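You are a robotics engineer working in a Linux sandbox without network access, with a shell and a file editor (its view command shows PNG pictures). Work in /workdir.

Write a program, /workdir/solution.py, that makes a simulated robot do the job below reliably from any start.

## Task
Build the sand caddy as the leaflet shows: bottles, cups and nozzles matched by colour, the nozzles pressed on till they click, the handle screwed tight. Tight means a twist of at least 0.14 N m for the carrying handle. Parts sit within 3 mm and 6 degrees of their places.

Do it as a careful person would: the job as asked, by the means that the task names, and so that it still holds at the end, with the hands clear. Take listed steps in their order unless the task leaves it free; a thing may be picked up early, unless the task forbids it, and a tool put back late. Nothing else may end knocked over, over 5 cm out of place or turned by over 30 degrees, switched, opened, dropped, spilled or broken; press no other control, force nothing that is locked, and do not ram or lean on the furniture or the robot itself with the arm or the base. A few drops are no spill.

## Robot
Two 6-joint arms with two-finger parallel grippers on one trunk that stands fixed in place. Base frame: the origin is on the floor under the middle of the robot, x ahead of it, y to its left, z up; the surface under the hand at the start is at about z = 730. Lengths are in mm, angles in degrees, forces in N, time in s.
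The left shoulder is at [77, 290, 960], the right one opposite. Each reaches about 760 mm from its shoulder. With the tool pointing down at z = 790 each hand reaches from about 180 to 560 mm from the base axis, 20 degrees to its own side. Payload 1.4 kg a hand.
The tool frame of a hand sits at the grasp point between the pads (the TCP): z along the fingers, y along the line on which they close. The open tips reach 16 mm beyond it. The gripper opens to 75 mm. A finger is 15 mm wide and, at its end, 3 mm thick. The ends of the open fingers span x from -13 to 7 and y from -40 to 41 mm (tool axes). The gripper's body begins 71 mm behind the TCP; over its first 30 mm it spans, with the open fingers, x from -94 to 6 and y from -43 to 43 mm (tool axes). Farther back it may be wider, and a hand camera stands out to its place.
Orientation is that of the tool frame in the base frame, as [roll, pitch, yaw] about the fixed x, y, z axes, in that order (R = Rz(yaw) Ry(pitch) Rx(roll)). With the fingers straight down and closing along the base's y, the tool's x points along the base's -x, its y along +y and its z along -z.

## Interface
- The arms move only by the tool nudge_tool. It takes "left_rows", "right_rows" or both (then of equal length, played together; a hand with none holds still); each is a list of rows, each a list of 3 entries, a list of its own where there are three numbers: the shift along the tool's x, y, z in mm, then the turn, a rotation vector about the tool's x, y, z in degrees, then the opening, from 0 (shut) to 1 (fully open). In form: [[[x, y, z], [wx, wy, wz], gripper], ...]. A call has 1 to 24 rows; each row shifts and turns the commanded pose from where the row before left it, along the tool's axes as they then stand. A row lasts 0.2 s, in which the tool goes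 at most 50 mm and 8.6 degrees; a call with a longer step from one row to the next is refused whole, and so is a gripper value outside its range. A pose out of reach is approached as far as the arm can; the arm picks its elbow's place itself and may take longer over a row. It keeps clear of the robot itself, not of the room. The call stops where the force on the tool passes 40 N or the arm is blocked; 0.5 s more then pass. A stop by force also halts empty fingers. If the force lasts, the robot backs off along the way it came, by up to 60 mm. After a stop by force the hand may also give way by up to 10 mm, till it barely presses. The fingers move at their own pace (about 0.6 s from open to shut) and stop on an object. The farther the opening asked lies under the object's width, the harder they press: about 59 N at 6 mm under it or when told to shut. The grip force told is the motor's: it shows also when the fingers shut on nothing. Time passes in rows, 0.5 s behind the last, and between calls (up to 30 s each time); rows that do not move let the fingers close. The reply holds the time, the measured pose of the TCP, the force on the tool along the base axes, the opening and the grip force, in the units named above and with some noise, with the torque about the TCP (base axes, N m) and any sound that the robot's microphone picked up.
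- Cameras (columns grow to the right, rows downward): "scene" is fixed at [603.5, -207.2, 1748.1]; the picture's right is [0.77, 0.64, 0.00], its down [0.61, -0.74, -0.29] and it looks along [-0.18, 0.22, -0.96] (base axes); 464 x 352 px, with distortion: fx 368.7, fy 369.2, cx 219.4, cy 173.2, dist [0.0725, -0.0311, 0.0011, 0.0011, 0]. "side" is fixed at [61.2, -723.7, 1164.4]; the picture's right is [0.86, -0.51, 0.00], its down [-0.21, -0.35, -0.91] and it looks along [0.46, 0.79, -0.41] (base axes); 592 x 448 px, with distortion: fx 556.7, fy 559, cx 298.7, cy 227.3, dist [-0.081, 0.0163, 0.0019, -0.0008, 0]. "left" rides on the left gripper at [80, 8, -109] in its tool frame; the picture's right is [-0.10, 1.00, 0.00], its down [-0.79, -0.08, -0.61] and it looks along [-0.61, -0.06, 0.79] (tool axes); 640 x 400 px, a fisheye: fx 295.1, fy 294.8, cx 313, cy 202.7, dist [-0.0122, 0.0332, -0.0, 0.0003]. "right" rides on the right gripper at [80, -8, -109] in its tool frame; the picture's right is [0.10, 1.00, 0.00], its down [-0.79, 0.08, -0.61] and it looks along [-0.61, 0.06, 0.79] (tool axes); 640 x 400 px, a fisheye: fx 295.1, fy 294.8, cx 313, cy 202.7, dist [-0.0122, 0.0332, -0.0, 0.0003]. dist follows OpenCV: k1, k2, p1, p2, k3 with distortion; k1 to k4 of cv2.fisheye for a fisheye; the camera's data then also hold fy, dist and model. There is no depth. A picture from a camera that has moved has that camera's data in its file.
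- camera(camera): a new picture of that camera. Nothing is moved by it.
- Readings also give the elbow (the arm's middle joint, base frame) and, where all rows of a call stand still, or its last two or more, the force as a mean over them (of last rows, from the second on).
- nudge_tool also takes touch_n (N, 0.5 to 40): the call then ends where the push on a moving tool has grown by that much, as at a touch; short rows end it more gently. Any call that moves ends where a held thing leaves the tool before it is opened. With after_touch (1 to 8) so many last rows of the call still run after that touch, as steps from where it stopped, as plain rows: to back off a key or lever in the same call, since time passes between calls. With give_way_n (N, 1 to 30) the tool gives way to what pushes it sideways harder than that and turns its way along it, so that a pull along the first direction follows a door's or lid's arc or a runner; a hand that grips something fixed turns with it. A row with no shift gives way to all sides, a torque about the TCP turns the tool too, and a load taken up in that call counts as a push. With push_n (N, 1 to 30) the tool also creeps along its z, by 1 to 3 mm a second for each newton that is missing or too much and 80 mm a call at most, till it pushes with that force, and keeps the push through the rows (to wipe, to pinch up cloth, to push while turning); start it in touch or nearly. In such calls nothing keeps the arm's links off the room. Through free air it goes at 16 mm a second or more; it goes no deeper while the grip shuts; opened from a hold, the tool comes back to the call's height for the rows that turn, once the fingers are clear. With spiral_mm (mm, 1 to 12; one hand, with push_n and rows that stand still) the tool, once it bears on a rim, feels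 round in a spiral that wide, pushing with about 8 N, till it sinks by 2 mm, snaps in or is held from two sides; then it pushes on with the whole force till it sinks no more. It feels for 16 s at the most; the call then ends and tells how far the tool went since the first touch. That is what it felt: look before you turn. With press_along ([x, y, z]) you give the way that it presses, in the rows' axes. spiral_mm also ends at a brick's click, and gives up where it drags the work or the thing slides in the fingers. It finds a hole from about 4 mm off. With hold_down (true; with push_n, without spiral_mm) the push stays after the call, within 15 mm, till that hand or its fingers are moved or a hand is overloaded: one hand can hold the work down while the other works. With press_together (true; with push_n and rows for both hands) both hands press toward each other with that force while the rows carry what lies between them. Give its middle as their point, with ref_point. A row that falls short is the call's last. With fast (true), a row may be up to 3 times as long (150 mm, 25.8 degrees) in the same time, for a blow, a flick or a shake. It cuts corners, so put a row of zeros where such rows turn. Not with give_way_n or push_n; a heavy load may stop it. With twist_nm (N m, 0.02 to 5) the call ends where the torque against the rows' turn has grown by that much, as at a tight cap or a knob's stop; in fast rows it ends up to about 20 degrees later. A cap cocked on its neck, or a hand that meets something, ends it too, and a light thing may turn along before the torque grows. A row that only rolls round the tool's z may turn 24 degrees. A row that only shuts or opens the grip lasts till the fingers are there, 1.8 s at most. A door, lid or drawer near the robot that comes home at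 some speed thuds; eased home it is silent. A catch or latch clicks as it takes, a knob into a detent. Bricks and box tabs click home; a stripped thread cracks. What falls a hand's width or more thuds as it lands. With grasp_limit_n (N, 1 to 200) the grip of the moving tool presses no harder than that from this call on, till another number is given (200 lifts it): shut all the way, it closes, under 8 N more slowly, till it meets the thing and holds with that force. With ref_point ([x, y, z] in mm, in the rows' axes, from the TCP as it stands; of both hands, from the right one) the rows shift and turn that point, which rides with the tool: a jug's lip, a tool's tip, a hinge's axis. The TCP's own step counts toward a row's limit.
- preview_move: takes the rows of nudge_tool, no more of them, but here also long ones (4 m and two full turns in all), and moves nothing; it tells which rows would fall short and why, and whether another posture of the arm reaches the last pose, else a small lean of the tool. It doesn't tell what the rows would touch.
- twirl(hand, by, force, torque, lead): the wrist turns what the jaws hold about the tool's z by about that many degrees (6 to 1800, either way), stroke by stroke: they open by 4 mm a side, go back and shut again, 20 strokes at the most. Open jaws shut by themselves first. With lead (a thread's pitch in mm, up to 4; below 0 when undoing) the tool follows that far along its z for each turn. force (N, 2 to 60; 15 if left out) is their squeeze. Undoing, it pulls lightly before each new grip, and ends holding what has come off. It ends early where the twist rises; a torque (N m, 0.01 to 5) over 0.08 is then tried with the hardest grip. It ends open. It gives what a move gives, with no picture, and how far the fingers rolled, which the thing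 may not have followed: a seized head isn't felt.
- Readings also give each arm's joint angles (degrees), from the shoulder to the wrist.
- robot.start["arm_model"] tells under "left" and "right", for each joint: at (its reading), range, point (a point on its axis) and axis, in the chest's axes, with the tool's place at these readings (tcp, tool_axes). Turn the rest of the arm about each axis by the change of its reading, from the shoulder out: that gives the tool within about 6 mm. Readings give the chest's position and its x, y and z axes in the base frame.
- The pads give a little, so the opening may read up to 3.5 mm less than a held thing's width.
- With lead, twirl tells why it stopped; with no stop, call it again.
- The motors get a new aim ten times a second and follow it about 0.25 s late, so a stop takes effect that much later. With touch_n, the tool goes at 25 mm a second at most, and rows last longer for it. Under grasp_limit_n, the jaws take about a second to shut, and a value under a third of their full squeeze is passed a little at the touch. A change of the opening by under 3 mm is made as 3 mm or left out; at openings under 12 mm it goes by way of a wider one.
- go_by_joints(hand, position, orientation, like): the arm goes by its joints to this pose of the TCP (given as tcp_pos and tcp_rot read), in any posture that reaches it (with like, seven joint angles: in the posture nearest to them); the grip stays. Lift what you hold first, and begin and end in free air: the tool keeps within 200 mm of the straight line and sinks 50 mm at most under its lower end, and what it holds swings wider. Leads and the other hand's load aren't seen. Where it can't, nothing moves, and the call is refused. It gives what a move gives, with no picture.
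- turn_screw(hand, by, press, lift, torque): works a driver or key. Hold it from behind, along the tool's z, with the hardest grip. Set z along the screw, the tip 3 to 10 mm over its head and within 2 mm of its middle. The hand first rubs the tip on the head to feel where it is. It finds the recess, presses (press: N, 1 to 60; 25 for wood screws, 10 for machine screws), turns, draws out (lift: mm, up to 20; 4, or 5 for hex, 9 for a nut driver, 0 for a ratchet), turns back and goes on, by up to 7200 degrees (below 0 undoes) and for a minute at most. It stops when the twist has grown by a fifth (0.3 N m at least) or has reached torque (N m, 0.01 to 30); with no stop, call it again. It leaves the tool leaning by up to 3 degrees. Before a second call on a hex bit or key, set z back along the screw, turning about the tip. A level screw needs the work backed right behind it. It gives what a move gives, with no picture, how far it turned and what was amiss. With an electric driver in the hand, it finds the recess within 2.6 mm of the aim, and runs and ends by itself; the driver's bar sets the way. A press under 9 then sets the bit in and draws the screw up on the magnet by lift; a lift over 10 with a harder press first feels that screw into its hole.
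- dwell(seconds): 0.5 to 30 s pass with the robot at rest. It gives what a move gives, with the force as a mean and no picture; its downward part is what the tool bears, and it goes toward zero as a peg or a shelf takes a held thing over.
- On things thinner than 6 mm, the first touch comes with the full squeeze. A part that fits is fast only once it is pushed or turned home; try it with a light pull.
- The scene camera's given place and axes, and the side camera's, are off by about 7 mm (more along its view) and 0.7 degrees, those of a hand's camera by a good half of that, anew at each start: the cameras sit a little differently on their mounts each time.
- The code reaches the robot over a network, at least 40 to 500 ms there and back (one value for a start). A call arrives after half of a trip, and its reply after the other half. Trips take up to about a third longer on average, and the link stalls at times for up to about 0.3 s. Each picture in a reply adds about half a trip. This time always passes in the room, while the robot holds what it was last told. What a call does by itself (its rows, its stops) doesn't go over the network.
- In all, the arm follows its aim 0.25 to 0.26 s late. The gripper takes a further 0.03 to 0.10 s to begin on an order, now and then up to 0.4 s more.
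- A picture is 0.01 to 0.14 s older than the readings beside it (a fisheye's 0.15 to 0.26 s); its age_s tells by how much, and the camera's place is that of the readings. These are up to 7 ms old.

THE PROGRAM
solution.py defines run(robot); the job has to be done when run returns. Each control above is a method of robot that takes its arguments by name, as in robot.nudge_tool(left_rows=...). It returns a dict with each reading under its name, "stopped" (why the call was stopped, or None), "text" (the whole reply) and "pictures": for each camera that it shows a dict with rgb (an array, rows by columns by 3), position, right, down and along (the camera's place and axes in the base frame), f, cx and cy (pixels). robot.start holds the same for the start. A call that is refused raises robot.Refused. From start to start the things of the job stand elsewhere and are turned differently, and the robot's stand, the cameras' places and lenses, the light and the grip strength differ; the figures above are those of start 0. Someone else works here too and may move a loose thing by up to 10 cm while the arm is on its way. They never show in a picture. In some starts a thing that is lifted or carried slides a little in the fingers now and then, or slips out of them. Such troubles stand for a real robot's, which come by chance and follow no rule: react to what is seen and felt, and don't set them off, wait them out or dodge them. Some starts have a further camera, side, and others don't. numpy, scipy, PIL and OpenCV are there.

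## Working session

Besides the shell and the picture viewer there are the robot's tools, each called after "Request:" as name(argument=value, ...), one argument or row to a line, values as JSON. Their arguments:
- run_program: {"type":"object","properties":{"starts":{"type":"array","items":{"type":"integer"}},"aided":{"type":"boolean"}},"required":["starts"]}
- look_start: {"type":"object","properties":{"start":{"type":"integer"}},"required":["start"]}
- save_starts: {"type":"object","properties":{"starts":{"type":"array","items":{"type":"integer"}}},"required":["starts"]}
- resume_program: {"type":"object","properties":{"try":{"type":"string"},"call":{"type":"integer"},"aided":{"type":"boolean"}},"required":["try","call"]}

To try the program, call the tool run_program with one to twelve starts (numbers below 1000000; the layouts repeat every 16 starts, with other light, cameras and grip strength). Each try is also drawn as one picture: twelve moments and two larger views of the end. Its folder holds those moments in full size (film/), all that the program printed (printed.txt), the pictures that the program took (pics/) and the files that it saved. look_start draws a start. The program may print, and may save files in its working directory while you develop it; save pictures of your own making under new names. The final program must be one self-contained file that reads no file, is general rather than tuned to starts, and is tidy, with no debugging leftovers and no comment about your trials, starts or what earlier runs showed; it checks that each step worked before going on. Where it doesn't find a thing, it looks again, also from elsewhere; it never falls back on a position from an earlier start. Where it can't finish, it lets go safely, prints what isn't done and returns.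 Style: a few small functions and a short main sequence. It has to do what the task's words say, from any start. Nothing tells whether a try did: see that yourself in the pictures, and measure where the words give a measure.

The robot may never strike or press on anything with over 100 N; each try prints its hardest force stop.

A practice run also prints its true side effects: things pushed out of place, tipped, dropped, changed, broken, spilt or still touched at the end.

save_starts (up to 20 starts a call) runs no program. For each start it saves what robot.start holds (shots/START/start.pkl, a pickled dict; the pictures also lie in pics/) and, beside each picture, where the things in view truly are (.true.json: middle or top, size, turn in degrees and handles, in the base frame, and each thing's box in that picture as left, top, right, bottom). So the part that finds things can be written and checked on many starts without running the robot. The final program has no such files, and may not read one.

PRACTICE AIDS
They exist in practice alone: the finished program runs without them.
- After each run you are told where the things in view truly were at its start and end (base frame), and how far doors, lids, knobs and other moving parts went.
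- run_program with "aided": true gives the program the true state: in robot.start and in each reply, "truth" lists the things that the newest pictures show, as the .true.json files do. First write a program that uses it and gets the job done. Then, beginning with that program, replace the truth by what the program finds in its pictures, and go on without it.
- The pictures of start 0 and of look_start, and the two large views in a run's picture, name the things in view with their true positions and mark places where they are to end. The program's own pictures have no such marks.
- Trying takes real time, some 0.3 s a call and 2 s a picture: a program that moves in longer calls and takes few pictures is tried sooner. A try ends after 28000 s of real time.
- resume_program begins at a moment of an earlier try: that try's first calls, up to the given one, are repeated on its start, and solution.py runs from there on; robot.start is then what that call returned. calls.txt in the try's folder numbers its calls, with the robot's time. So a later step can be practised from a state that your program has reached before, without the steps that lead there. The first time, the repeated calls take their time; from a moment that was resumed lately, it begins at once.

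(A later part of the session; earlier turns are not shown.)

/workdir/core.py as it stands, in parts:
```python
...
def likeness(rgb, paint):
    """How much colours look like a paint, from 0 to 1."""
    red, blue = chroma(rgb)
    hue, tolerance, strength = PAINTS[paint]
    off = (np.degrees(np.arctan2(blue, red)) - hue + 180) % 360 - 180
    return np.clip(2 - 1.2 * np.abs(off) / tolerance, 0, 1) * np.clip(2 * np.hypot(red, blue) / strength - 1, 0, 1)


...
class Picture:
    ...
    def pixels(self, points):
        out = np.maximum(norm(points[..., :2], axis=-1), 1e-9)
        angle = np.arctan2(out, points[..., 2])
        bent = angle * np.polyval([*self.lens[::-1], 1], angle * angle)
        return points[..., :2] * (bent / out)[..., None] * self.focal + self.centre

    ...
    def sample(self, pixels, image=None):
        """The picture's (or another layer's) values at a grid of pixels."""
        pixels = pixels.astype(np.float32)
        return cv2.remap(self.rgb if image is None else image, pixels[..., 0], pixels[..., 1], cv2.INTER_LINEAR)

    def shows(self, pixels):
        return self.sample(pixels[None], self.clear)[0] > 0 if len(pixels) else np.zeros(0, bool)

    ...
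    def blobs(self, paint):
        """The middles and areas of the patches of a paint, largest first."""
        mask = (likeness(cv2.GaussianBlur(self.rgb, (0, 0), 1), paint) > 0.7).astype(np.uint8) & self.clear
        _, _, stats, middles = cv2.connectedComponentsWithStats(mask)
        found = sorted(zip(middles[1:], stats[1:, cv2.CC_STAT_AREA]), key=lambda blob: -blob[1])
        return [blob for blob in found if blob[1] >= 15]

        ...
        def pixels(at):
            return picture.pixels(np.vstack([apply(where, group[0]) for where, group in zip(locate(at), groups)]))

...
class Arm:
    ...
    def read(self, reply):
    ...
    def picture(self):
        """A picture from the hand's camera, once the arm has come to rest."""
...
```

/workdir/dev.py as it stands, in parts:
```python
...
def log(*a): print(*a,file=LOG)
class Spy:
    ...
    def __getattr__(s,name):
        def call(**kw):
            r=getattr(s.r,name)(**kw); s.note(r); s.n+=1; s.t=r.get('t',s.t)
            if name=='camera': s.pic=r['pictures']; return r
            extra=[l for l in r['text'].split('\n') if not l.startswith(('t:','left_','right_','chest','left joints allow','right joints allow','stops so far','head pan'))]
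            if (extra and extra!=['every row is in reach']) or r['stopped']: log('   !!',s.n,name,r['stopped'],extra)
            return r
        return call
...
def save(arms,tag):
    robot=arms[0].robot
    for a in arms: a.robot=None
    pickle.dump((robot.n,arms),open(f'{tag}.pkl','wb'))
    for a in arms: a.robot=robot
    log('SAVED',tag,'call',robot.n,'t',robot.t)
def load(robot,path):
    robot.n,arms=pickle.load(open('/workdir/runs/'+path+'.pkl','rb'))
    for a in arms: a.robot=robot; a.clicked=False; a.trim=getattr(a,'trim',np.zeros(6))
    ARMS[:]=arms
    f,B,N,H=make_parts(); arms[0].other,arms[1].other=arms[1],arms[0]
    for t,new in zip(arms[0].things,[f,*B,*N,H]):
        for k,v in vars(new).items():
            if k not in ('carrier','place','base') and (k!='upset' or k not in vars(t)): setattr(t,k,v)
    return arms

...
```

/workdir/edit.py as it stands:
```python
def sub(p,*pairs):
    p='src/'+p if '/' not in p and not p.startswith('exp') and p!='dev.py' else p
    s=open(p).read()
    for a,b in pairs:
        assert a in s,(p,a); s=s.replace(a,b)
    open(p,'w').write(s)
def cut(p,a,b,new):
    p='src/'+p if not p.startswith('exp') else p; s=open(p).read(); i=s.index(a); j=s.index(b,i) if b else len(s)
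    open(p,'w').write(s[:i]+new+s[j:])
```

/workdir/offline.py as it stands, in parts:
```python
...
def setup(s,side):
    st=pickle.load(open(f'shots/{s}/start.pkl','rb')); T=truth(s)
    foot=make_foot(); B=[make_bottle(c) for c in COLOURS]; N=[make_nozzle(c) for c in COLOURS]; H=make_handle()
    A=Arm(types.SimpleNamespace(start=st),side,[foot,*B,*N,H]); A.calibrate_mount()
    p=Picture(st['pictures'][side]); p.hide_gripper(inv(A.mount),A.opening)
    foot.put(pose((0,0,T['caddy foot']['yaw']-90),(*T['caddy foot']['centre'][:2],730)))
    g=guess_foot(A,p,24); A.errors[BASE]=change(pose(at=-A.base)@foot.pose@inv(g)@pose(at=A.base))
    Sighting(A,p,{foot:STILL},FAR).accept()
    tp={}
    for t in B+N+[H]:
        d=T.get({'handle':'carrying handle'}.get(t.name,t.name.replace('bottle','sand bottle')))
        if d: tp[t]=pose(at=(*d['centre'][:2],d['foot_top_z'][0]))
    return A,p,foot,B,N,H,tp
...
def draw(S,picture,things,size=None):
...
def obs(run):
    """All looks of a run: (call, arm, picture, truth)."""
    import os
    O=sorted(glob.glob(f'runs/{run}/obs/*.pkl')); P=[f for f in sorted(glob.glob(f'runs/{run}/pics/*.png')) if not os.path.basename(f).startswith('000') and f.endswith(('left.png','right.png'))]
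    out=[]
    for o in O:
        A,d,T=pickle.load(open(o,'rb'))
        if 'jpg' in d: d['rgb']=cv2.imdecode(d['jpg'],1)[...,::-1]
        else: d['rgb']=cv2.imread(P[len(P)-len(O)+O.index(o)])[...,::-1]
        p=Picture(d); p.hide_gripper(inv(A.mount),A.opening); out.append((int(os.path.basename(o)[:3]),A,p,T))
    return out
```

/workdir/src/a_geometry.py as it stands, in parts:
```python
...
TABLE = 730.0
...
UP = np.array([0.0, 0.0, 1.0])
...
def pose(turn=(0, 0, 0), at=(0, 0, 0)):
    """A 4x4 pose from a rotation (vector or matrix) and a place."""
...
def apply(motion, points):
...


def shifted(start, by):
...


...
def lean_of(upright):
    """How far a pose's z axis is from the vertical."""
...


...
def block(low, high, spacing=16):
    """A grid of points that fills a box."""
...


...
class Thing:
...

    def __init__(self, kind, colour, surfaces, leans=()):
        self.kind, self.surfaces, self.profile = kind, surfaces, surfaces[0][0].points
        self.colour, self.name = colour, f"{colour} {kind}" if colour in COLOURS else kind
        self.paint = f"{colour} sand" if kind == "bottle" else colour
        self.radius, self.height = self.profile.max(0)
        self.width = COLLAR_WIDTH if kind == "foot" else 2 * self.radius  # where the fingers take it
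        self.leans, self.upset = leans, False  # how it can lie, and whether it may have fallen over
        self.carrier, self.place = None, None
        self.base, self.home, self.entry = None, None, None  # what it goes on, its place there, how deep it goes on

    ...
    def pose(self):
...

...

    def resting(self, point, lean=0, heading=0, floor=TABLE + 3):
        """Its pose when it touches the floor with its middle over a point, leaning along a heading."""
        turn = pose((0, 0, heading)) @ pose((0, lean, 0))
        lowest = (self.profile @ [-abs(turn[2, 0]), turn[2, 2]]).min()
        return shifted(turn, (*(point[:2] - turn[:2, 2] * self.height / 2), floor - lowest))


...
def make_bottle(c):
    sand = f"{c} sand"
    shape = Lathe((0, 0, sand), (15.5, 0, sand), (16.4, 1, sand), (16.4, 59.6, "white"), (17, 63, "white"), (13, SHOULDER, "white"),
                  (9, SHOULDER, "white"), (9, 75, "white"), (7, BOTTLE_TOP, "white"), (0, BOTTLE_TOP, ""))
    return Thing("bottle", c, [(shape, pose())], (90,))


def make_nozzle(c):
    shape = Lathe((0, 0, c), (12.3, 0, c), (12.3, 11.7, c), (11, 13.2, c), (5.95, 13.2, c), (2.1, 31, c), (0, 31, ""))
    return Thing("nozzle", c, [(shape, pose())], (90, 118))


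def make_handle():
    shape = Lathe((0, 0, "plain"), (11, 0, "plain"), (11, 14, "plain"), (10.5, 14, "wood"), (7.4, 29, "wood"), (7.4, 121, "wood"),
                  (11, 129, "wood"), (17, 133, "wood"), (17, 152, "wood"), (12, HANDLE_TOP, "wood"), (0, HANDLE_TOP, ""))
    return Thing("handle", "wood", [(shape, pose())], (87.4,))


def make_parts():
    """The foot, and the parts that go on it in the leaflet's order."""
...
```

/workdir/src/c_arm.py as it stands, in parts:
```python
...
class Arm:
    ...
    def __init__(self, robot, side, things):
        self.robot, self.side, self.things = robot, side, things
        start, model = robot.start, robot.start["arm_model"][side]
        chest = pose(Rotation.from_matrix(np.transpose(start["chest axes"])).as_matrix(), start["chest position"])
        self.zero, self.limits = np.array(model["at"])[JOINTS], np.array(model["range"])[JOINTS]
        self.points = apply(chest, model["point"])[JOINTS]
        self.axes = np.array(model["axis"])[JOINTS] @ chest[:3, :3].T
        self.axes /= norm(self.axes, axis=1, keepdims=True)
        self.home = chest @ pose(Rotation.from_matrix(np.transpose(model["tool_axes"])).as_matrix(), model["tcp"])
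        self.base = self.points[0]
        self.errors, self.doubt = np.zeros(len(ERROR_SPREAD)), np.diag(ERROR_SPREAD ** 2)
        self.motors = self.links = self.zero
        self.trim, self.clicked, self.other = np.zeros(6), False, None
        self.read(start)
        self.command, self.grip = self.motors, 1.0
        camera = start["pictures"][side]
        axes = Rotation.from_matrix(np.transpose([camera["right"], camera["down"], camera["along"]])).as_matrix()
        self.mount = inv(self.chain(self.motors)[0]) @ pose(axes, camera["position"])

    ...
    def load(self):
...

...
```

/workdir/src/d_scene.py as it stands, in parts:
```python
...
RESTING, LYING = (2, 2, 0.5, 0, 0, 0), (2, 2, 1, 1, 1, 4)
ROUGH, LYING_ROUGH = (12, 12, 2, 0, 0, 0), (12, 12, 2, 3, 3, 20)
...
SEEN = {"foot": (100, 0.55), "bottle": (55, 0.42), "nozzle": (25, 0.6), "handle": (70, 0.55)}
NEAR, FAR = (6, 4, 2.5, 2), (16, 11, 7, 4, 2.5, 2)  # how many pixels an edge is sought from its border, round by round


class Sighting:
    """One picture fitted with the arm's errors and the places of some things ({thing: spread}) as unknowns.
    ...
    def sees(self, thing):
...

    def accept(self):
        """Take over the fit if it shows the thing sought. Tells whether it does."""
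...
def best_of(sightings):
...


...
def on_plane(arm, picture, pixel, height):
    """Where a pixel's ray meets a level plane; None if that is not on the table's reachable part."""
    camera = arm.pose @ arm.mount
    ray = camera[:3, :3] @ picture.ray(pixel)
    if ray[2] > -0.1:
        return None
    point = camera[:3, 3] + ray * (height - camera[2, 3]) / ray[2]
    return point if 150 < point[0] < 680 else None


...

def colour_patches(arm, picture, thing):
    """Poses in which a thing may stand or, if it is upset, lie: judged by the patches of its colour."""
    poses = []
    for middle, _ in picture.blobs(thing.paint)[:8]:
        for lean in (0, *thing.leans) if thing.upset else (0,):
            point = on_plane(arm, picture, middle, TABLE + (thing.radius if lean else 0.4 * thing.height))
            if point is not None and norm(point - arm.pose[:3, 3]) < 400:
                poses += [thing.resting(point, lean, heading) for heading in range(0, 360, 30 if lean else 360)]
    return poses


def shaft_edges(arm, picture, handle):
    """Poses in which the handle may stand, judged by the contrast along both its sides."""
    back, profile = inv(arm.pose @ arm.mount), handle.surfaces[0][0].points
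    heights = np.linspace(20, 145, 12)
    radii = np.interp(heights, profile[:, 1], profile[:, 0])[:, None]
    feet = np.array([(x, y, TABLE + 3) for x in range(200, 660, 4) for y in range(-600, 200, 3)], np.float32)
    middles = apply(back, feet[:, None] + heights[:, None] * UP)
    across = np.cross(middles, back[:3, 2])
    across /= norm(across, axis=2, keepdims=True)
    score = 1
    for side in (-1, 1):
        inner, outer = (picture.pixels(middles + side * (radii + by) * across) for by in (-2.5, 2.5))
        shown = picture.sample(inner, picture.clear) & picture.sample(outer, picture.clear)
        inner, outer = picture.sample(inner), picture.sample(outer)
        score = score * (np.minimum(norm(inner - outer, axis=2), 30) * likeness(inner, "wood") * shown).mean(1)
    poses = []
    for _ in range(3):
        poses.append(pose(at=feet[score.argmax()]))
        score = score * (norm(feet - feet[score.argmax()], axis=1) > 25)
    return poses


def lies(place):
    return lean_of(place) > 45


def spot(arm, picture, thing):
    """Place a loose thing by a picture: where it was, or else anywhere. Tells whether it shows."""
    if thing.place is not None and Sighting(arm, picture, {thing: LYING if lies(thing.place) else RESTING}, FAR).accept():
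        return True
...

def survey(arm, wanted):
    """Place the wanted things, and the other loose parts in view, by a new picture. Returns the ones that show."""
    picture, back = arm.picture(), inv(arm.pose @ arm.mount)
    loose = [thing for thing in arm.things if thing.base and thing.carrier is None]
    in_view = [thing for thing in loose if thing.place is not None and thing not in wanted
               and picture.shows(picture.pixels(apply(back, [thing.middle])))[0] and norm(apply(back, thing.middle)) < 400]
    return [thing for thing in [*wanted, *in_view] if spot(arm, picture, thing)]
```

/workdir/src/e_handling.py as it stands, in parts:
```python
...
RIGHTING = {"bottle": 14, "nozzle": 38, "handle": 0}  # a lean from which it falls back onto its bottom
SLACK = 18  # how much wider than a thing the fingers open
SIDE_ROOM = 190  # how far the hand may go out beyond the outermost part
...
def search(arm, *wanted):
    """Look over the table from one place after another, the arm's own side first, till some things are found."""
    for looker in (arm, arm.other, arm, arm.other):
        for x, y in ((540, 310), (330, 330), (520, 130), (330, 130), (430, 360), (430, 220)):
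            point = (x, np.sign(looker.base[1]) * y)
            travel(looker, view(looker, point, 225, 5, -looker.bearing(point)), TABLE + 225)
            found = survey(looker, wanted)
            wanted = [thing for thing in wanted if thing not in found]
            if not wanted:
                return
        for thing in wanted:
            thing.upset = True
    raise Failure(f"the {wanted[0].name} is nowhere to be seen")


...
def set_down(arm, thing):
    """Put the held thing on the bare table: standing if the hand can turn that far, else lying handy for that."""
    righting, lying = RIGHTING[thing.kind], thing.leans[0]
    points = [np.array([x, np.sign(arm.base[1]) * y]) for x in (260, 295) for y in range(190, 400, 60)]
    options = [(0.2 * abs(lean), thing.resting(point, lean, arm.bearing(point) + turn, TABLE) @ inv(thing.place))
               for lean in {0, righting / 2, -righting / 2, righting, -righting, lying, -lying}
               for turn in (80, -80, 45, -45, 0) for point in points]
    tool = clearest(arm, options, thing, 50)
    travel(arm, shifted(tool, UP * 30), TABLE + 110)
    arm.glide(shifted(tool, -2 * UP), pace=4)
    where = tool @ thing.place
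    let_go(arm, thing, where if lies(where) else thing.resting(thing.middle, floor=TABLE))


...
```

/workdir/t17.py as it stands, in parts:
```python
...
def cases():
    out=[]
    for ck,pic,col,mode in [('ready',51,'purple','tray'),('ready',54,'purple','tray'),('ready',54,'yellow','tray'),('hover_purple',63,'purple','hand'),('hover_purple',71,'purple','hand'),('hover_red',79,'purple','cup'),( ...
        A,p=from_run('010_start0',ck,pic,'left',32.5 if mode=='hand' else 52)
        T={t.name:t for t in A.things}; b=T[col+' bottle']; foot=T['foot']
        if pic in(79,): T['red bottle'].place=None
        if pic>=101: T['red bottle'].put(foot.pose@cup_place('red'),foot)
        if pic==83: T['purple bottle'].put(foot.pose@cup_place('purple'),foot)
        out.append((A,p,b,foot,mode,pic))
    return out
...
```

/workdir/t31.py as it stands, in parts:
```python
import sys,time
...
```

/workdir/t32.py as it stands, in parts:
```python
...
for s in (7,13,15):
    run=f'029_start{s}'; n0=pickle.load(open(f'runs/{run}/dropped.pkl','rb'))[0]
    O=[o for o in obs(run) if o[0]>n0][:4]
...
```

View /workdir/pics/m.png

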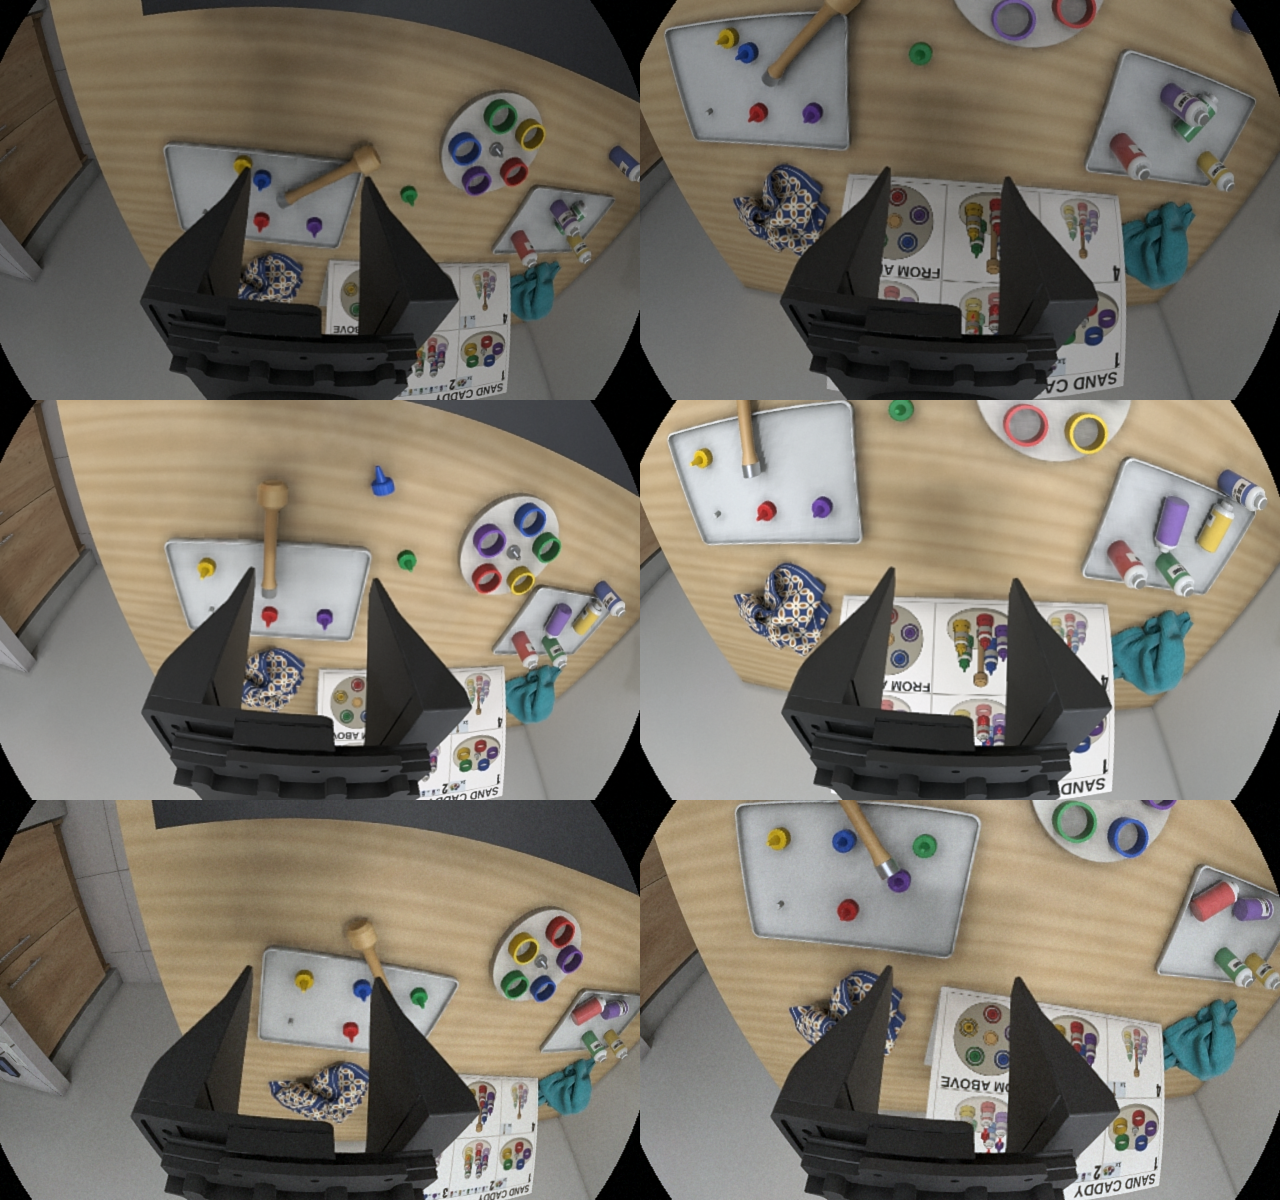

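```bash
cd /workdir && python3 - <<'E'
from edit import *
sub('a_geometry.py',('(90, 118))','90)'),('[(shape, pose())], (90,))','[(shape, pose())], 90)'),('(87.4,))','87.4)'),
('surfaces, leans=()):','surfaces, lying=None):'),
('self.leans, self.upset = leans, False  # how it can lie, and whether it may have fallen over','self.lying, self.upset = lying, False  # its lean when it lies, and whether it may have fallen over'),
('''    def resting(self, point''','''    def stances(self, headings):
        """The leans and headings in which it has to be looked for."""
        return [(0, 0)] + [(self.lying, heading) for heading in headings if self.upset]

    def resting(self, point'''))
sub('e_handling.py',('thing.leans[0]','thing.lying'))
sub('d_scene.py',('return point if 150 < point[0] < 680 else None','return point if NEAR_EDGE < point[0] < FAR_REACH else None'),
('''round by round
''','''round by round
NEAR_EDGE, FAR_REACH = 170, 605  # the strip of the table from which the hands can take things
'''))
cut('d_scene.py','def colour_patches','def survey','''def colour_patches(arm, picture, thing):
    """Poses in which a thing may stand or, if it is upset, lie: judged by the patches of its colour."""
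    poses = []
    for middle, _ in picture.blobs(thing.paint)[:8]:
        for lean, heading in thing.stances(range(0, 360, 30)):
            point = on_plane(arm, picture, middle, TABLE + (thing.radius if lean else 0.4 * thing.height))
            if point is not None and norm(point - arm.pose[:3, 3]) < 400:
                poses.append(thing.resting(point, lean, heading))
    return poses


def shaft_edges(arm, picture, handle):
    """Poses in which the handle may stand or, if it is upset, lie: judged by the contrast along both its sides."""
    back, heights, found = inv(arm.pose @ arm.mount), np.linspace(20, 145, 10)[:, None], []
    radii = np.interp(heights, handle.profile[:, 1], handle.profile[:, 0])
    points = block((NEAR_EDGE, -300, 0), (FAR_REACH, 300, 0), 4)[::2] + arm.pose[:3, 3] * [0, 1, 0]
    for lean, heading in handle.stances(range(0, 360, 7)):
        rest = handle.resting(np.zeros(2), lean, heading)
        middles = apply(back, points[:, None] + apply(rest, heights * UP)).astype(np.float32)
        across = np.cross(middles, (back @ rest)[:3, 2].astype(np.float32))
        across /= norm(across, axis=2, keepdims=True)
        score = 1
        for side in (-1, 1):
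            inner, outer = (picture.pixels(middles + np.float32(side * (radii + by)) * across) for by in (-3, 3))
            shown = picture.sample(inner, picture.clear) & picture.sample(outer, picture.clear)
            inner, outer = picture.sample(inner), picture.sample(outer)
            score = score * (np.minimum(norm(inner - outer, axis=2), 30) * likeness(inner, "wood") * shown).mean(1)
        for _ in range(3):
            found.append((score.max(), shifted(rest, points[score.argmax()])))
            score = score * (norm(points - points[score.argmax()], axis=1) > 25)
    return [guess for _, guess in found[:3] + sorted(found[3:], key=lambda pair: -pair[0])[:10]]


def lies(place):
    return lean_of(place) > 45


def spot(arm, picture, thing, thorough=False):
    """Place a loose thing by a picture: where it was, or else anywhere. Tells whether it shows.

    A lying thing can have a standing one's outline, so a thorough look weighs all poses, the known one favoured.
    """
    sightings = []
    if thing.place is not None:
        sightings.append(Sighting(arm, picture, {thing: LYING if lies(thing.place) else RESTING}, FAR))
        if sightings[0].sees(thing):
            sightings[0].score += 0.1
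            if not thorough or sightings[0].score > 1:
                return sightings[0].accept()
    others = [other for other in arm.things if other is not thing and other.place is not None]
    guesses = [guess for guess in (shaft_edges if thing.kind == "handle" else colour_patches)(arm, picture, thing)
               if all(norm((other.middle - apply(guess, UP * thing.height / 2))[:2]) > other.radius for other in others)]
    if thing.upset and thing.base in others:
        guesses.append(thing.base.pose @ thing.home)
    sightings += [Sighting(arm, picture, {thing: LYING_ROUGH if lies(guess) else ROUGH}, FAR, guess) for guess in guesses]
    return bool(sightings) and best_of(sightings).accept()


''')
sub('d_scene.py',('if spot(arm, picture, thing)]','if spot(arm, picture, thing, thing.upset and thing in wanted)]'))
E
python3 build.py && python3 - <<'E'
import re
s=open('/workdir/offline.py').read()
s=s.replace("        if 'jpg' in d:","""        f,B,N,H=make_parts()
        for t,new in zip(A.things,[f,*B,*N,H]): t.lying=new.lying
        if 'jpg' in d:""")
open('/workdir/offline.py','w').write(s)
E
(python3 t31.py 7 10 12 > /tmp/a.txt 2>&1 & python3 t31.py 13 14 15 > /tmp/b.txt 2>&1; wait); cat /tmp/a.txt /tmp/b.txt | sed 's/ bottle/B/g; s/ nozzle/N/g; s/\. / /g; s/  */ /g' | cut -c1-300
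```

```text
start 7 {'purpleB': ([415.0, 179.0, 772.0], 0), 'greenB': ([430.0, 232.0, 751.0], 90), 'greenN': ([417.0, -150.0, 745.0], 0), 'yellowN': ([380.0, -393.0, 749.0], 0), 'handle': ([391.0, -280.0, 749.0], 86)}
 162 right [ 462 -311.] greenN OK [ 6 -17 3.] lean 0 1s; yellowN OK [ 14 -16 -1.] lean 0 1s; handle OK [ 10 -15 -2.] lean 87 4s
 165 right [ 251 -328.] greenN OK [ 6 -16 -0.] lean 90 1s; yellowN OK [ 13 -17 -1.] lean 0 1s; handle OK [ 12 -16 -3.] lean 85 4s
 168 right [ 440 -130.] purpleB OK [ -1 -15 0.] lean 0 1s; greenN OK [ 7 -15 3.] lean 0 1s; yellowN OK [ 15 -16 -1.] lean 0 1s; handle OK [ 11 -16 -2.] lean 87 4s
 171 right [ 251 -130.] purpleB OK [ -1 -14 -1.] lean 0 1s; greenN OK [ 4 -14 3.] lean 0 1s; yellowN OK [ 13 -15 -1.] lean 0 1s; handle OK [ 11 -15 -2.] lean 86 4s
 174 right [ 249 -520.] yellowN OK [ 13 -19 -0.] lean 0 1s; handle OK [ 13 -15 -3.] lean 88 4s
 177 right [ 441 -489.] greenN OK [ 7 -17 0.] lean 90 1s; yellowN OK [ 14 -17 -1.] lean 0 1s; handle OK [ 11 -16 -2.] lean 88 4s
 181 left [461 310.] purpleB OK [ -4 -10 -1.] lean 0 1s; greenB OK [-6 -9 -1.] lean 88 1s
 184 left [252 332.] purpleB OK [-5 -9 -0.] lean 0 1s
 187 left [443 131.] purpleB MISS 0s; greenB OK [ -6 -10 -3.] lean 90 2s; greenN MISS 2s
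 190 left [249 130.] purpleB OK [ -3 -11 -1.] lean 0 2s
start 10 {'purpleB': ([470.0, 396.0, 751.0], 90), 'redB': ([412.0, 218.0, 751.0], 90), 'purpleN': ([498.0, -193.0, 749.0], 0), 'redN': ([443.0, -207.0, 749.0], 0), 'handle': ([464.0, -314.0, 812.0], 0)}
 166 right [ 461 -310.] purpleN OK [-3 -8 -1.] lean 0 1s; redN OK [-4 -7 -1.] lean 0 1s; handle OK [-7 -6 -1.] lean 0 3s
 169 right [ 251 -331.] handle OK [-4 -9 -1.] lean 0 3s
 172 right [ 440 -130.] purpleN OK [-5 -7 -1.] lean 0 1s; redN OK [-5 -6 -1.] lean 0 1s; handle OK [-9 -7 -2.] lean 0 3s
 175 right [ 251 -131.] handle OK [-7 -9 -1.] lean 0 3s
 178 right [ 251 -521.] 
 181 right [ 441 -489.] purpleN OK [-1 -7 -4.] lean 90 1s; redN OK [-2 -9 -1.] lean 0 1s; handle OK [-6 -6 -2.] lean 0 3s
 185 left [462 309.] purpleB OK [ 25 -14 -2.] lean 90 1s; redB OK [ 8 1 -3.] lean 89 1s
 188 left [251 331.] purpleB OK [11 -3 -1.] lean 89 1s
 191 left [441 130.] purpleB OK [ 32 -21 -1.] lean 88 2s; redB OK [10 0 -2.] lean 91 1s; purpleN OK [-7 -3 -1.] lean 0 2s; redN OK [-8 0 -1.] lean 0 1s
 194 left [251 131.] purpleB OK [ 16 -32 20.] lean 0 0s; redN OK [ 10 400 -4.] lean 90 1s; handle OK [139 470 -64.] lean 87 3s
 197 left [254 522.] 
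 200 left [442 490.] purpleB OK [11 1 -2.] lean 88 1s; redB OK [ 5 5 -1.] lean 88 1s
start 12 {'purpleB': ([416.0, 284.0, 772.0], 0), 'yellowB': ([419.0, 324.0, 751.0], 90), 'blueN': ([258.0, -144.0, 743.0], 90), 'redN': ([523.0, -227.0, 749.0], 0), 'handle': ([465.0, -317.0, 812.0], 0)}
 154 right [ 460 -310.] redN OK [ -4 -16 -1.] lean 0 1s; handle OK [ -9 -14 -1.] lean 0 3s
 157 right [ 251 -331.] blueN OK [-3 -8 2.] lean 89 1s; redN OK [ -1 -17 -1.] lean 0 1s; handle OK [ -4 -15 -1.] lean 0 3s
 160 right [ 441 -129.] redN OK [ -6 -16 -1.] lean 0 1s; handle OK [-10 -16 -3.] lean 0 3s
 163 right [ 251 -130.] blueN OK [-4 -5 2.] lean 92 1s; handle OK [ -7 -16 -1.] lean 0 3s
 166 right [ 253 -521.] 
 169 right [ 441 -489.] redN MISS 0s; handle OK [ -9 -13 -1.] lean 0 3s
 173 left [462 309.] purpleB MISS 0s; yellowB OK [12 -8 -3.] lean 90 1s
 176 left [252 332.] purpleB OK [10 -9 -0.] lean 0 2s; yellowB OK [11 -9 -2.] lean 90 1s
 179 left [441 131.] purpleB OK [11 -9 0.] lean 0 2s; yellowB MISS 1s
 182 left [252 130.] purpleB OK [ 10 -10 0.] lean 0 2s; yellowB OK [13 -9 -2.] lean 90 1s; blueN OK [-5 -0 1.] lean 90 1s
 185 left [253 522.] purpleB OK [ 6 -6 -0.] lean 0 2s; yellowB OK [ 8 -7 -1.] lean 91 1s
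 188 left [441 488.] purpleB MISS 2s; yellowB OK [10 -7 -2.] lean 90 1s; handle OK [100 540 -64.] lean 87 4s
start 13 {'purpleB': ([440.0, 173.0, 751.0], 90), 'yellowB': ([417.0, 262.0, 751.0], 90), 'blueN': ([256.0, -246.0, 743.0], 90), 'greenN': ([364.0, -184.0, 745.0], 0), 'handle': ([352.0, -364.0, 751.0], 93)}
 154 right [ 461 -311.] blueN OK [ 352 -151 2.] lean 90 1s
 157 right [ 252 -331.] blueN OK [ 1 -14 1.] lean 91 1s; greenN OK [ -0 -15 3.] lean 0 1s; handle OK [ 2 -14 -3.] lean 92 4s
 160 right [ 426 -136.] purpleB OK [ 5 -14 -0.] lean 91 1s; greenN OK [ 3 -13 3.] lean 0 1s; handle MISS 4s
 163 right [ 251 -128.] blueN OK [ 2 -11 2.] lean 92 1s; greenN OK [ -0 -12 3.] lean 0 1s; handle OK [ 3 -14 -3.] lean 91 4s
 166 right [ 255 -522.] blueN OK [ 1 -18 1.] lean 91 1s; greenN OK [ -1 -20 3.] lean 0 1s; handle OK [ 2 -14 -4.] lean 92 4s
 169 right [ 434 -486.] greenN OK [ 2 -20 3.] lean 0 1s; handle MISS 4s
 173 left [461 311.] purpleB OK [ 5 -9 -2.] lean 91 1s; yellowB OK [ 5 -9 -2.] lean 90 1s
 176 left [252 332.] purpleB MISS 1s; yellowB OK [ 4 -8 -1.] lean 90 1s
 179 left [442 130.] purpleB OK [ 6 -10 -2.] lean 90 1s; yellowB OK [ 5 -10 -3.] lean 89 2s; greenN OK [ 3 -4 3.] lean 0 1s
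 182 left [252 129.] purpleB OK [ 6 -12 -2.] lean 91 1s; yellowB MISS 1s
start 14 {'purpleB': ([416.0, 206.0, 772.0], 0), 'yellowB': ([423.0, 258.0, 751.0], 90), 'greenN': ([400.0, -240.0, 749.0], 0), 'redN': ([487.0, -321.0, 749.0], 0), 'handle': ([452.0, -334.0, 812.0], 0)}
 169 right [ 462 -310.] greenN OK [-7 1 -0.] lean 0 1s; redN MISS 1s; handle OK [-12 -1 -2.] lean 0 3s
 172 right [ 251 -330.] redN OK [-12 -2 -1.] lean 0 1s; handle OK [-10 -1 -1.] lean 0 3s
 175 right [ 440 -129.] purpleB OK [10 1 -0.] lean 0 1s; greenN OK [-7 2 -0.] lean 0 1s; redN OK [-11 -1 -1.] lean 0 1s; handle OK [-11 -3 -3.] lean 0 3s
 178 right [ 251 -129.] greenN OK [-7 2 -1.] lean 0 1s; redN OK [-11 -1 -1.] lean 0 1s; handle OK [-10 -2 -1.] lean 0 3s
 181 right [ 251 -519.] greenN OK [-10 -1 -1.] lean 0 1s
 184 right [ 435 -484.] greenN OK [-9 -1 -1.] lean 0 1s; redN OK [-13 -4 -1.] lean 0 1s; handle OK [-13 -1 -2.] lean 0 3s
 188 left [461 310.] purpleB MISS 1s; yellowB OK [ 7 8 -3.] lean 89 1s
 191 left [250 331.] yellowB OK [19 10 -1.] lean 90 2s
 194 left [442 131.] purpleB OK [ 7 8 -0.] lean 0 1s; yellowB OK [10 8 -2.] lean 88 1s
 197 left [252 131.] yellowB MISS 1s; handle OK [113 410 -64.] lean 87 3s
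 200 left [253 523.] purpleB OK [-3 10 -0.] lean 0 1s; yellowB OK [ 0 8 -2.] lean 88 1s
 203 left [442 490.] purpleB OK [-1 12 -1.] lean 0 1s; yellowB OK [ 3 10 -2.] lean 91 1s
start 15 {'purpleB': ([407.0, 325.0, 751.0], 90), 'redB': ([412.0, 225.0, 751.0], 90), 'purpleN': ([447.0, -193.0, 749.0], 0), 'greenN': ([408.0, -164.0, 749.0], 0), 'handle': ([365.0, -234.0, 752.0], 94)}
 161 right [ 460 -312.] purpleN OK [18 4 -0.] lean 0 1s; greenN OK [15 1 -0.] lean 0 1s
 164 right [ 252 -331.] greenN OK [15 2 -1.] lean 0 1s; handle MISS 3s
 167 right [ 441 -129.] redB MISS 0s; purpleN OK [17 6 -1.] lean 0 1s; greenN OK [15 3 -0.] lean 0 1s
 170 right [ 250 -131.] purpleN OK [17 7 -1.] lean 0 1s; greenN OK [14 4 -1.] lean 0 1s; handle OK [21 -2 -5.] lean 89 3s
 173 right [ 254 -523.] handle OK [17 -3 -5.] lean 89 3s
 176 right [ 441 -489.] purpleN OK [16 2 -1.] lean 0 1s; greenN OK [13 -1 -1.] lean 0 1s; handle OK [16 -3 -5.] lean 88 3s
 180 left [461 308.] purpleB OK [-10 -12 -1.] lean 91 1s; redB OK [-9 5 -2.] lean 89 1s
 183 left [251 331.] purpleB OK [-15 5 -2.] lean 90 1s
 186 left [439 130.] purpleB OK [-17 3 -0.] lean 91 2s; redB OK [-10 4 -2.] lean 91 1s; purpleN OK [17 6 -4.] lean 89 1s; greenN OK [14 5 -1.] lean 0 1s; handle OK [234 180 -4.] lean 88 4s
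 189 left [251 130.] purpleB OK [-12 -12 -1.] lean 92 1s; redB OK [-9 5 -1.] lean 92 1s; greenN OK [14 5 -1.] lean 0 1s; handle OK [229 294 -4.] lean 88 4s
 192 left [251 521.] purpleB MISS 1s; purpleN OK [-45 495 -4.] lean 90 1s
 195 left [420 477.] purpleB OK [-14 5 -2.] lean 89 1s; redB OK [-8 7 -1.] lean 89 1s
```

```bash
cd /workdir && cat > t34.py <<'E'
import sys,time,core
from offline import *
def tname(t): return {'foot':'caddy foot','handle':'carrying handle'}.get(t.name,t.name.replace('bottle','sand bottle'))
last=[None]; _b=core.best_of
def b(ss): last[0]=_b(ss); return last[0]
core.best_of=b; tiles=[]
for s,calls,name in ((10,(194,),'handle'),(12,(188,),'handle'),(14,(197,),'handle'),(15,(164,170,173,176,186,189),'handle'),(13,(157,160,169),'handle'),(13,(154,),'blue nozzle'),(7,(165,177),'green nozzle'),(10,(185,191,194),'purple bottle'),(15,(183,186),'purple bottle')):
    for n,A,p,T in obs(f'029_start{s}'):
        if n in calls:
            t=[t for t in A.things if t.name==name][0]; t.upset=True; last[0]=None; e,d=A.errors,A.doubt; spot(A,p,t); t.place=None; A.errors,A.doubt=e,d
            im=draw(last[0],p,[t],500 if name=='handle' else 250); im=cv2.resize(im,(250,250),interpolation=cv2.INTER_AREA); cv2.putText(im,f'{s}/{n}',(150,240),0,.6,(255,0,255),1); tiles.append(im)
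while len(tiles)%5: tiles.append(0*tiles[0])
cv2.imwrite('pics/m.png',np.vstack([np.hstack(tiles[i:i+5]) for i in range(0,len(tiles),5)]))
E
python3 t34.py
```

```text
(no output)
```

View /workdir/pics/m.png

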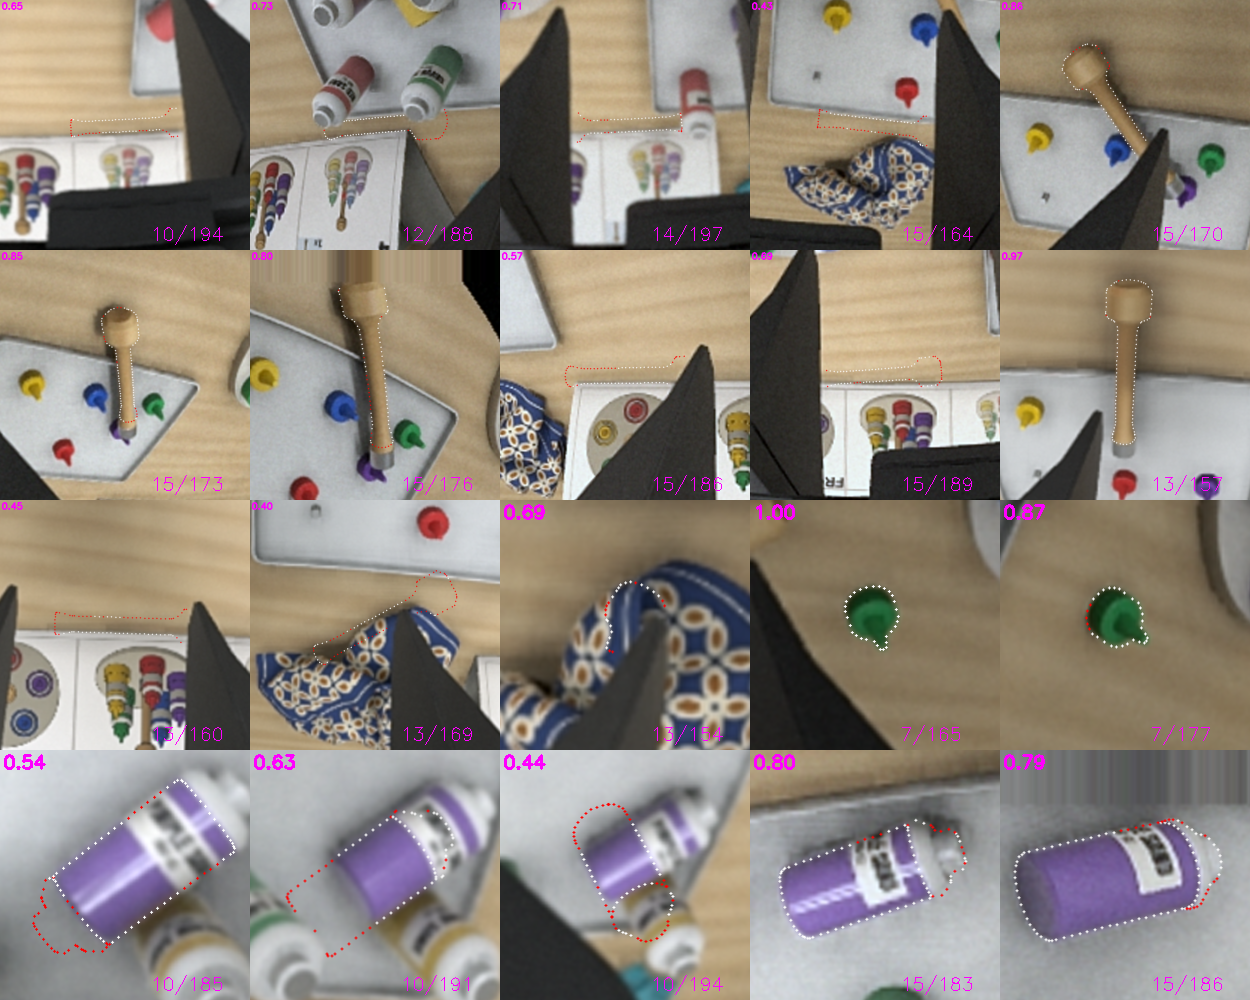

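```bash
cd /workdir && grep -n "slip\|left the\|leaves" runs/021_start1/dev.txt | cut -c1-400 | head; python3 - <<'E'
from edit import *
sub('d_scene.py',
('''                poses.append(thing.resting(point, lean, heading))
''','''                rest = thing.resting(point, lean, heading)
                poses.append(shifted(rest, rest[:3, 2] * [1, 1, 0] * thing.height / 6))  # its colour is near its bottom
'''),
('''    guesses = [guess for guess in (shaft_edges if thing.kind == "handle" else colour_patches)(arm, picture, thing)
               if all(norm((other.middle - apply(guess, UP * thing.height / 2))[:2]) > other.radius for other in others)]
''','''    guesses = [guess for guess in (shaft_edges if thing.kind == "handle" else colour_patches)(arm, picture, thing)
               if all(norm((other.middle - apply(guess, UP * thing.height / 2))[:2]) > other.radius for other in others)]
'''),
('''        rest = handle.resting(np.zeros(2), lean, heading)
''','''        rest, points = handle.resting(np.zeros(2), lean, heading), grid[grid[:, 0] < far_limit(lean)]
'''),
('points = block((NEAR_EDGE, -300, 0), (FAR_REACH, 300, 0), 4)[::2] +','grid = block((NEAR_EDGE, -300, 0), (far_limit(0), 300, 0), 4)[::2] +'),
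('''NEAR_EDGE, FAR_REACH = 170, 605  # the strip of the table from which the hands can take things
''','''NEAR_EDGE = 170  # where the table begins
'''),
('return point if NEAR_EDGE < point[0] < FAR_REACH else None','return point if NEAR_EDGE < point[0] < 680 else None'),
('if point is not None and norm(point - arm.pose[:3, 3]) < 400:','if point is not None and point[0] < far_limit(lean) and norm(point - arm.pose[:3, 3]) < 400:'),
('''def colour_patches''','''def far_limit(lean):
    """How far ahead the hands can take a thing that stands, or one that lies."""
    return 570 if lean else 610


def colour_patches'''))
sub('e_handling.py',
('''    for looker in (arm, arm.other, arm, arm.other):
        for x, y in ((540, 310), (330, 330), (520, 130), (330, 130), (430, 360), (430, 220)):
            point = (x, np.sign(looker.base[1]) * y)
''','''    for looker in (arm, arm.other, arm, arm.other):
        for _ in VIEWS:
            point = VIEWS[looker.views_taken % len(VIEWS)] * [1, np.sign(looker.base[1])]
            looker.views_taken += 1
'''),
('''SLACK = 18''','''VIEWS = np.array([(540, 310), (330, 330), (520, 130), (330, 130), (430, 360), (430, 220)])  # points on an arm's side
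SLACK = 18'''))
sub('c_arm.py',('self.trim, self.clicked, self.other = np.zeros(6), False, None','self.trim, self.clicked, self.other, self.views_taken = np.zeros(6), False, None, 0'))
sub('dev.py',("a.trim=getattr(a,'trim',np.zeros(6))","a.views_taken=getattr(a,'views_taken',0)"))
E
python3 build.py && cat > chaos.py <<'E'
"""The whole program, with drops injected into some carries."""
from dev import *
import dev
class Chaos(Spy):
    def __init__(s,robot,chance):
        super().__init__(robot); s.rng=np.random.default_rng(int(abs(robot.start['left_tcp_pos'][0])*10)+SEED[0]); s.fuse=None; s.held=None; s.chance=chance; s.drops=0
    def nudge_tool(s,**kw):
        side='left' if 'left_rows' in kw else 'right'; rows=kw[side+'_rows']; arm=[a for a in ARMS if a.side==side][0]; load=arm.load
        plain=Spy.__getattr__(s,'nudge_tool')
        if load is not None and load.kind!='foot' and rows[0][2]==0:
            if load is not s.held:
                s.held=load; s.fuse=int(s.rng.integers(3,18)) if s.rng.random()<s.chance[load.kind] and s.drops<4 else None
            if s.fuse is not None:
                if s.fuse<len(rows):
                    k=s.fuse; s.fuse=None; s.drops+=1; w=(load.width+14)/75
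                    new=rows[:k]+[[r[0],r[1],w] for r in rows[k:k+2]]+[[[0,0,0],[0,0,0],w]]*2+[[[0,0,0],[0,0,0],0]]*2
                    r=dict(plain(**{side+'_rows':new[:24]})); r['stopped']='slipped'; log('CHAOS dropped',load.name,'call',s.n,'from',load.pose[:3,3]); return r
                s.fuse-=len(rows)
        elif load is None and s.held is not None and s.held.carrier not in ARMS: s.held=None
        return plain(**kw)
SEED=[0]
def run(robot):
    core.run(Chaos(robot,{'bottle':0.25,'nozzle':0.25,'handle':0.5})); save(ARMS,'end')
E
echo "import sys; sys.path.insert(0,'/workdir'); from chaos import run" > solution.py; python3 -c "import solution"; (python3 t31.py 10 > /tmp/a.txt 2>&1 & python3 t31.py 15 > /tmp/b.txt 2>&1; wait); cat /tmp/a.txt /tmp/b.txt | sed 's/ bottle/B/g; s/ nozzle/N/g; s/\. / /g; s/  */ /g' | cut -c1-300 | grep left
```

```text
29:   !! 32 nudge_tool stopped in row 5 (right hand): the held thing left the tool; the commanded pose is now the measured one ['stopped in row 5 (right hand): the held thing left the tool; the commanded pose is now the measured one']
217:   !! 201 nudge_tool stopped in row 6 (left hand): the held thing left the tool; the commanded pose is now the measured one ['stopped in row 6 (left hand): the held thing left the tool; the commanded pose is now the measured one']
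 185 left [462 309.] purpleB OK [15 -0 -3.] lean 92 2s; redB OK [ 7 1 -2.] lean 89 1s
 188 left [251 331.] purpleB OK [14 -2 -1.] lean 89 2s
 191 left [441 130.] purpleB OK [16 -2 -1.] lean 90 2s; redB OK [10 0 -2.] lean 91 1s; purpleN OK [-7 -3 -1.] lean 0 2s; redN OK [-8 0 -1.] lean 0 1s
 194 left [251 131.] purpleB OK [ 16 -32 20.] lean 0 0s; redN OK [ -2 405 -4.] lean 90 1s
 197 left [254 522.] 
 200 left [442 490.] purpleB OK [10 1 -2.] lean 88 2s; redB OK [ 4 5 -1.] lean 88 1s
 180 left [461 308.] purpleB OK [-10 -12 -1.] lean 91 1s; redB OK [-9 5 -1.] lean 89 1s
 183 left [251 331.] purpleB OK [-15 6 -2.] lean 90 1s
 186 left [439 130.] purpleB OK [-17 3 -0.] lean 91 2s; redB OK [-10 4 -2.] lean 91 1s; purpleN OK [17 5 -4.] lean 89 1s; greenN OK [14 5 -1.] lean 0 1s
 189 left [251 130.] purpleB OK [-16 5 -1.] lean 91 1s; redB OK [-9 5 -1.] lean 91 1s; greenN OK [14 5 -1.] lean 0 1s
 192 left [251 521.] purpleB OK [-14 7 -2.] lean 89 2s; purpleN OK [-53 496 -4.] lean 91 1s
 195 left [420 477.] purpleB OK [-14 6 -2.] lean 89 1s; redB OK [-8 7 -1.] lean 89 1s
```

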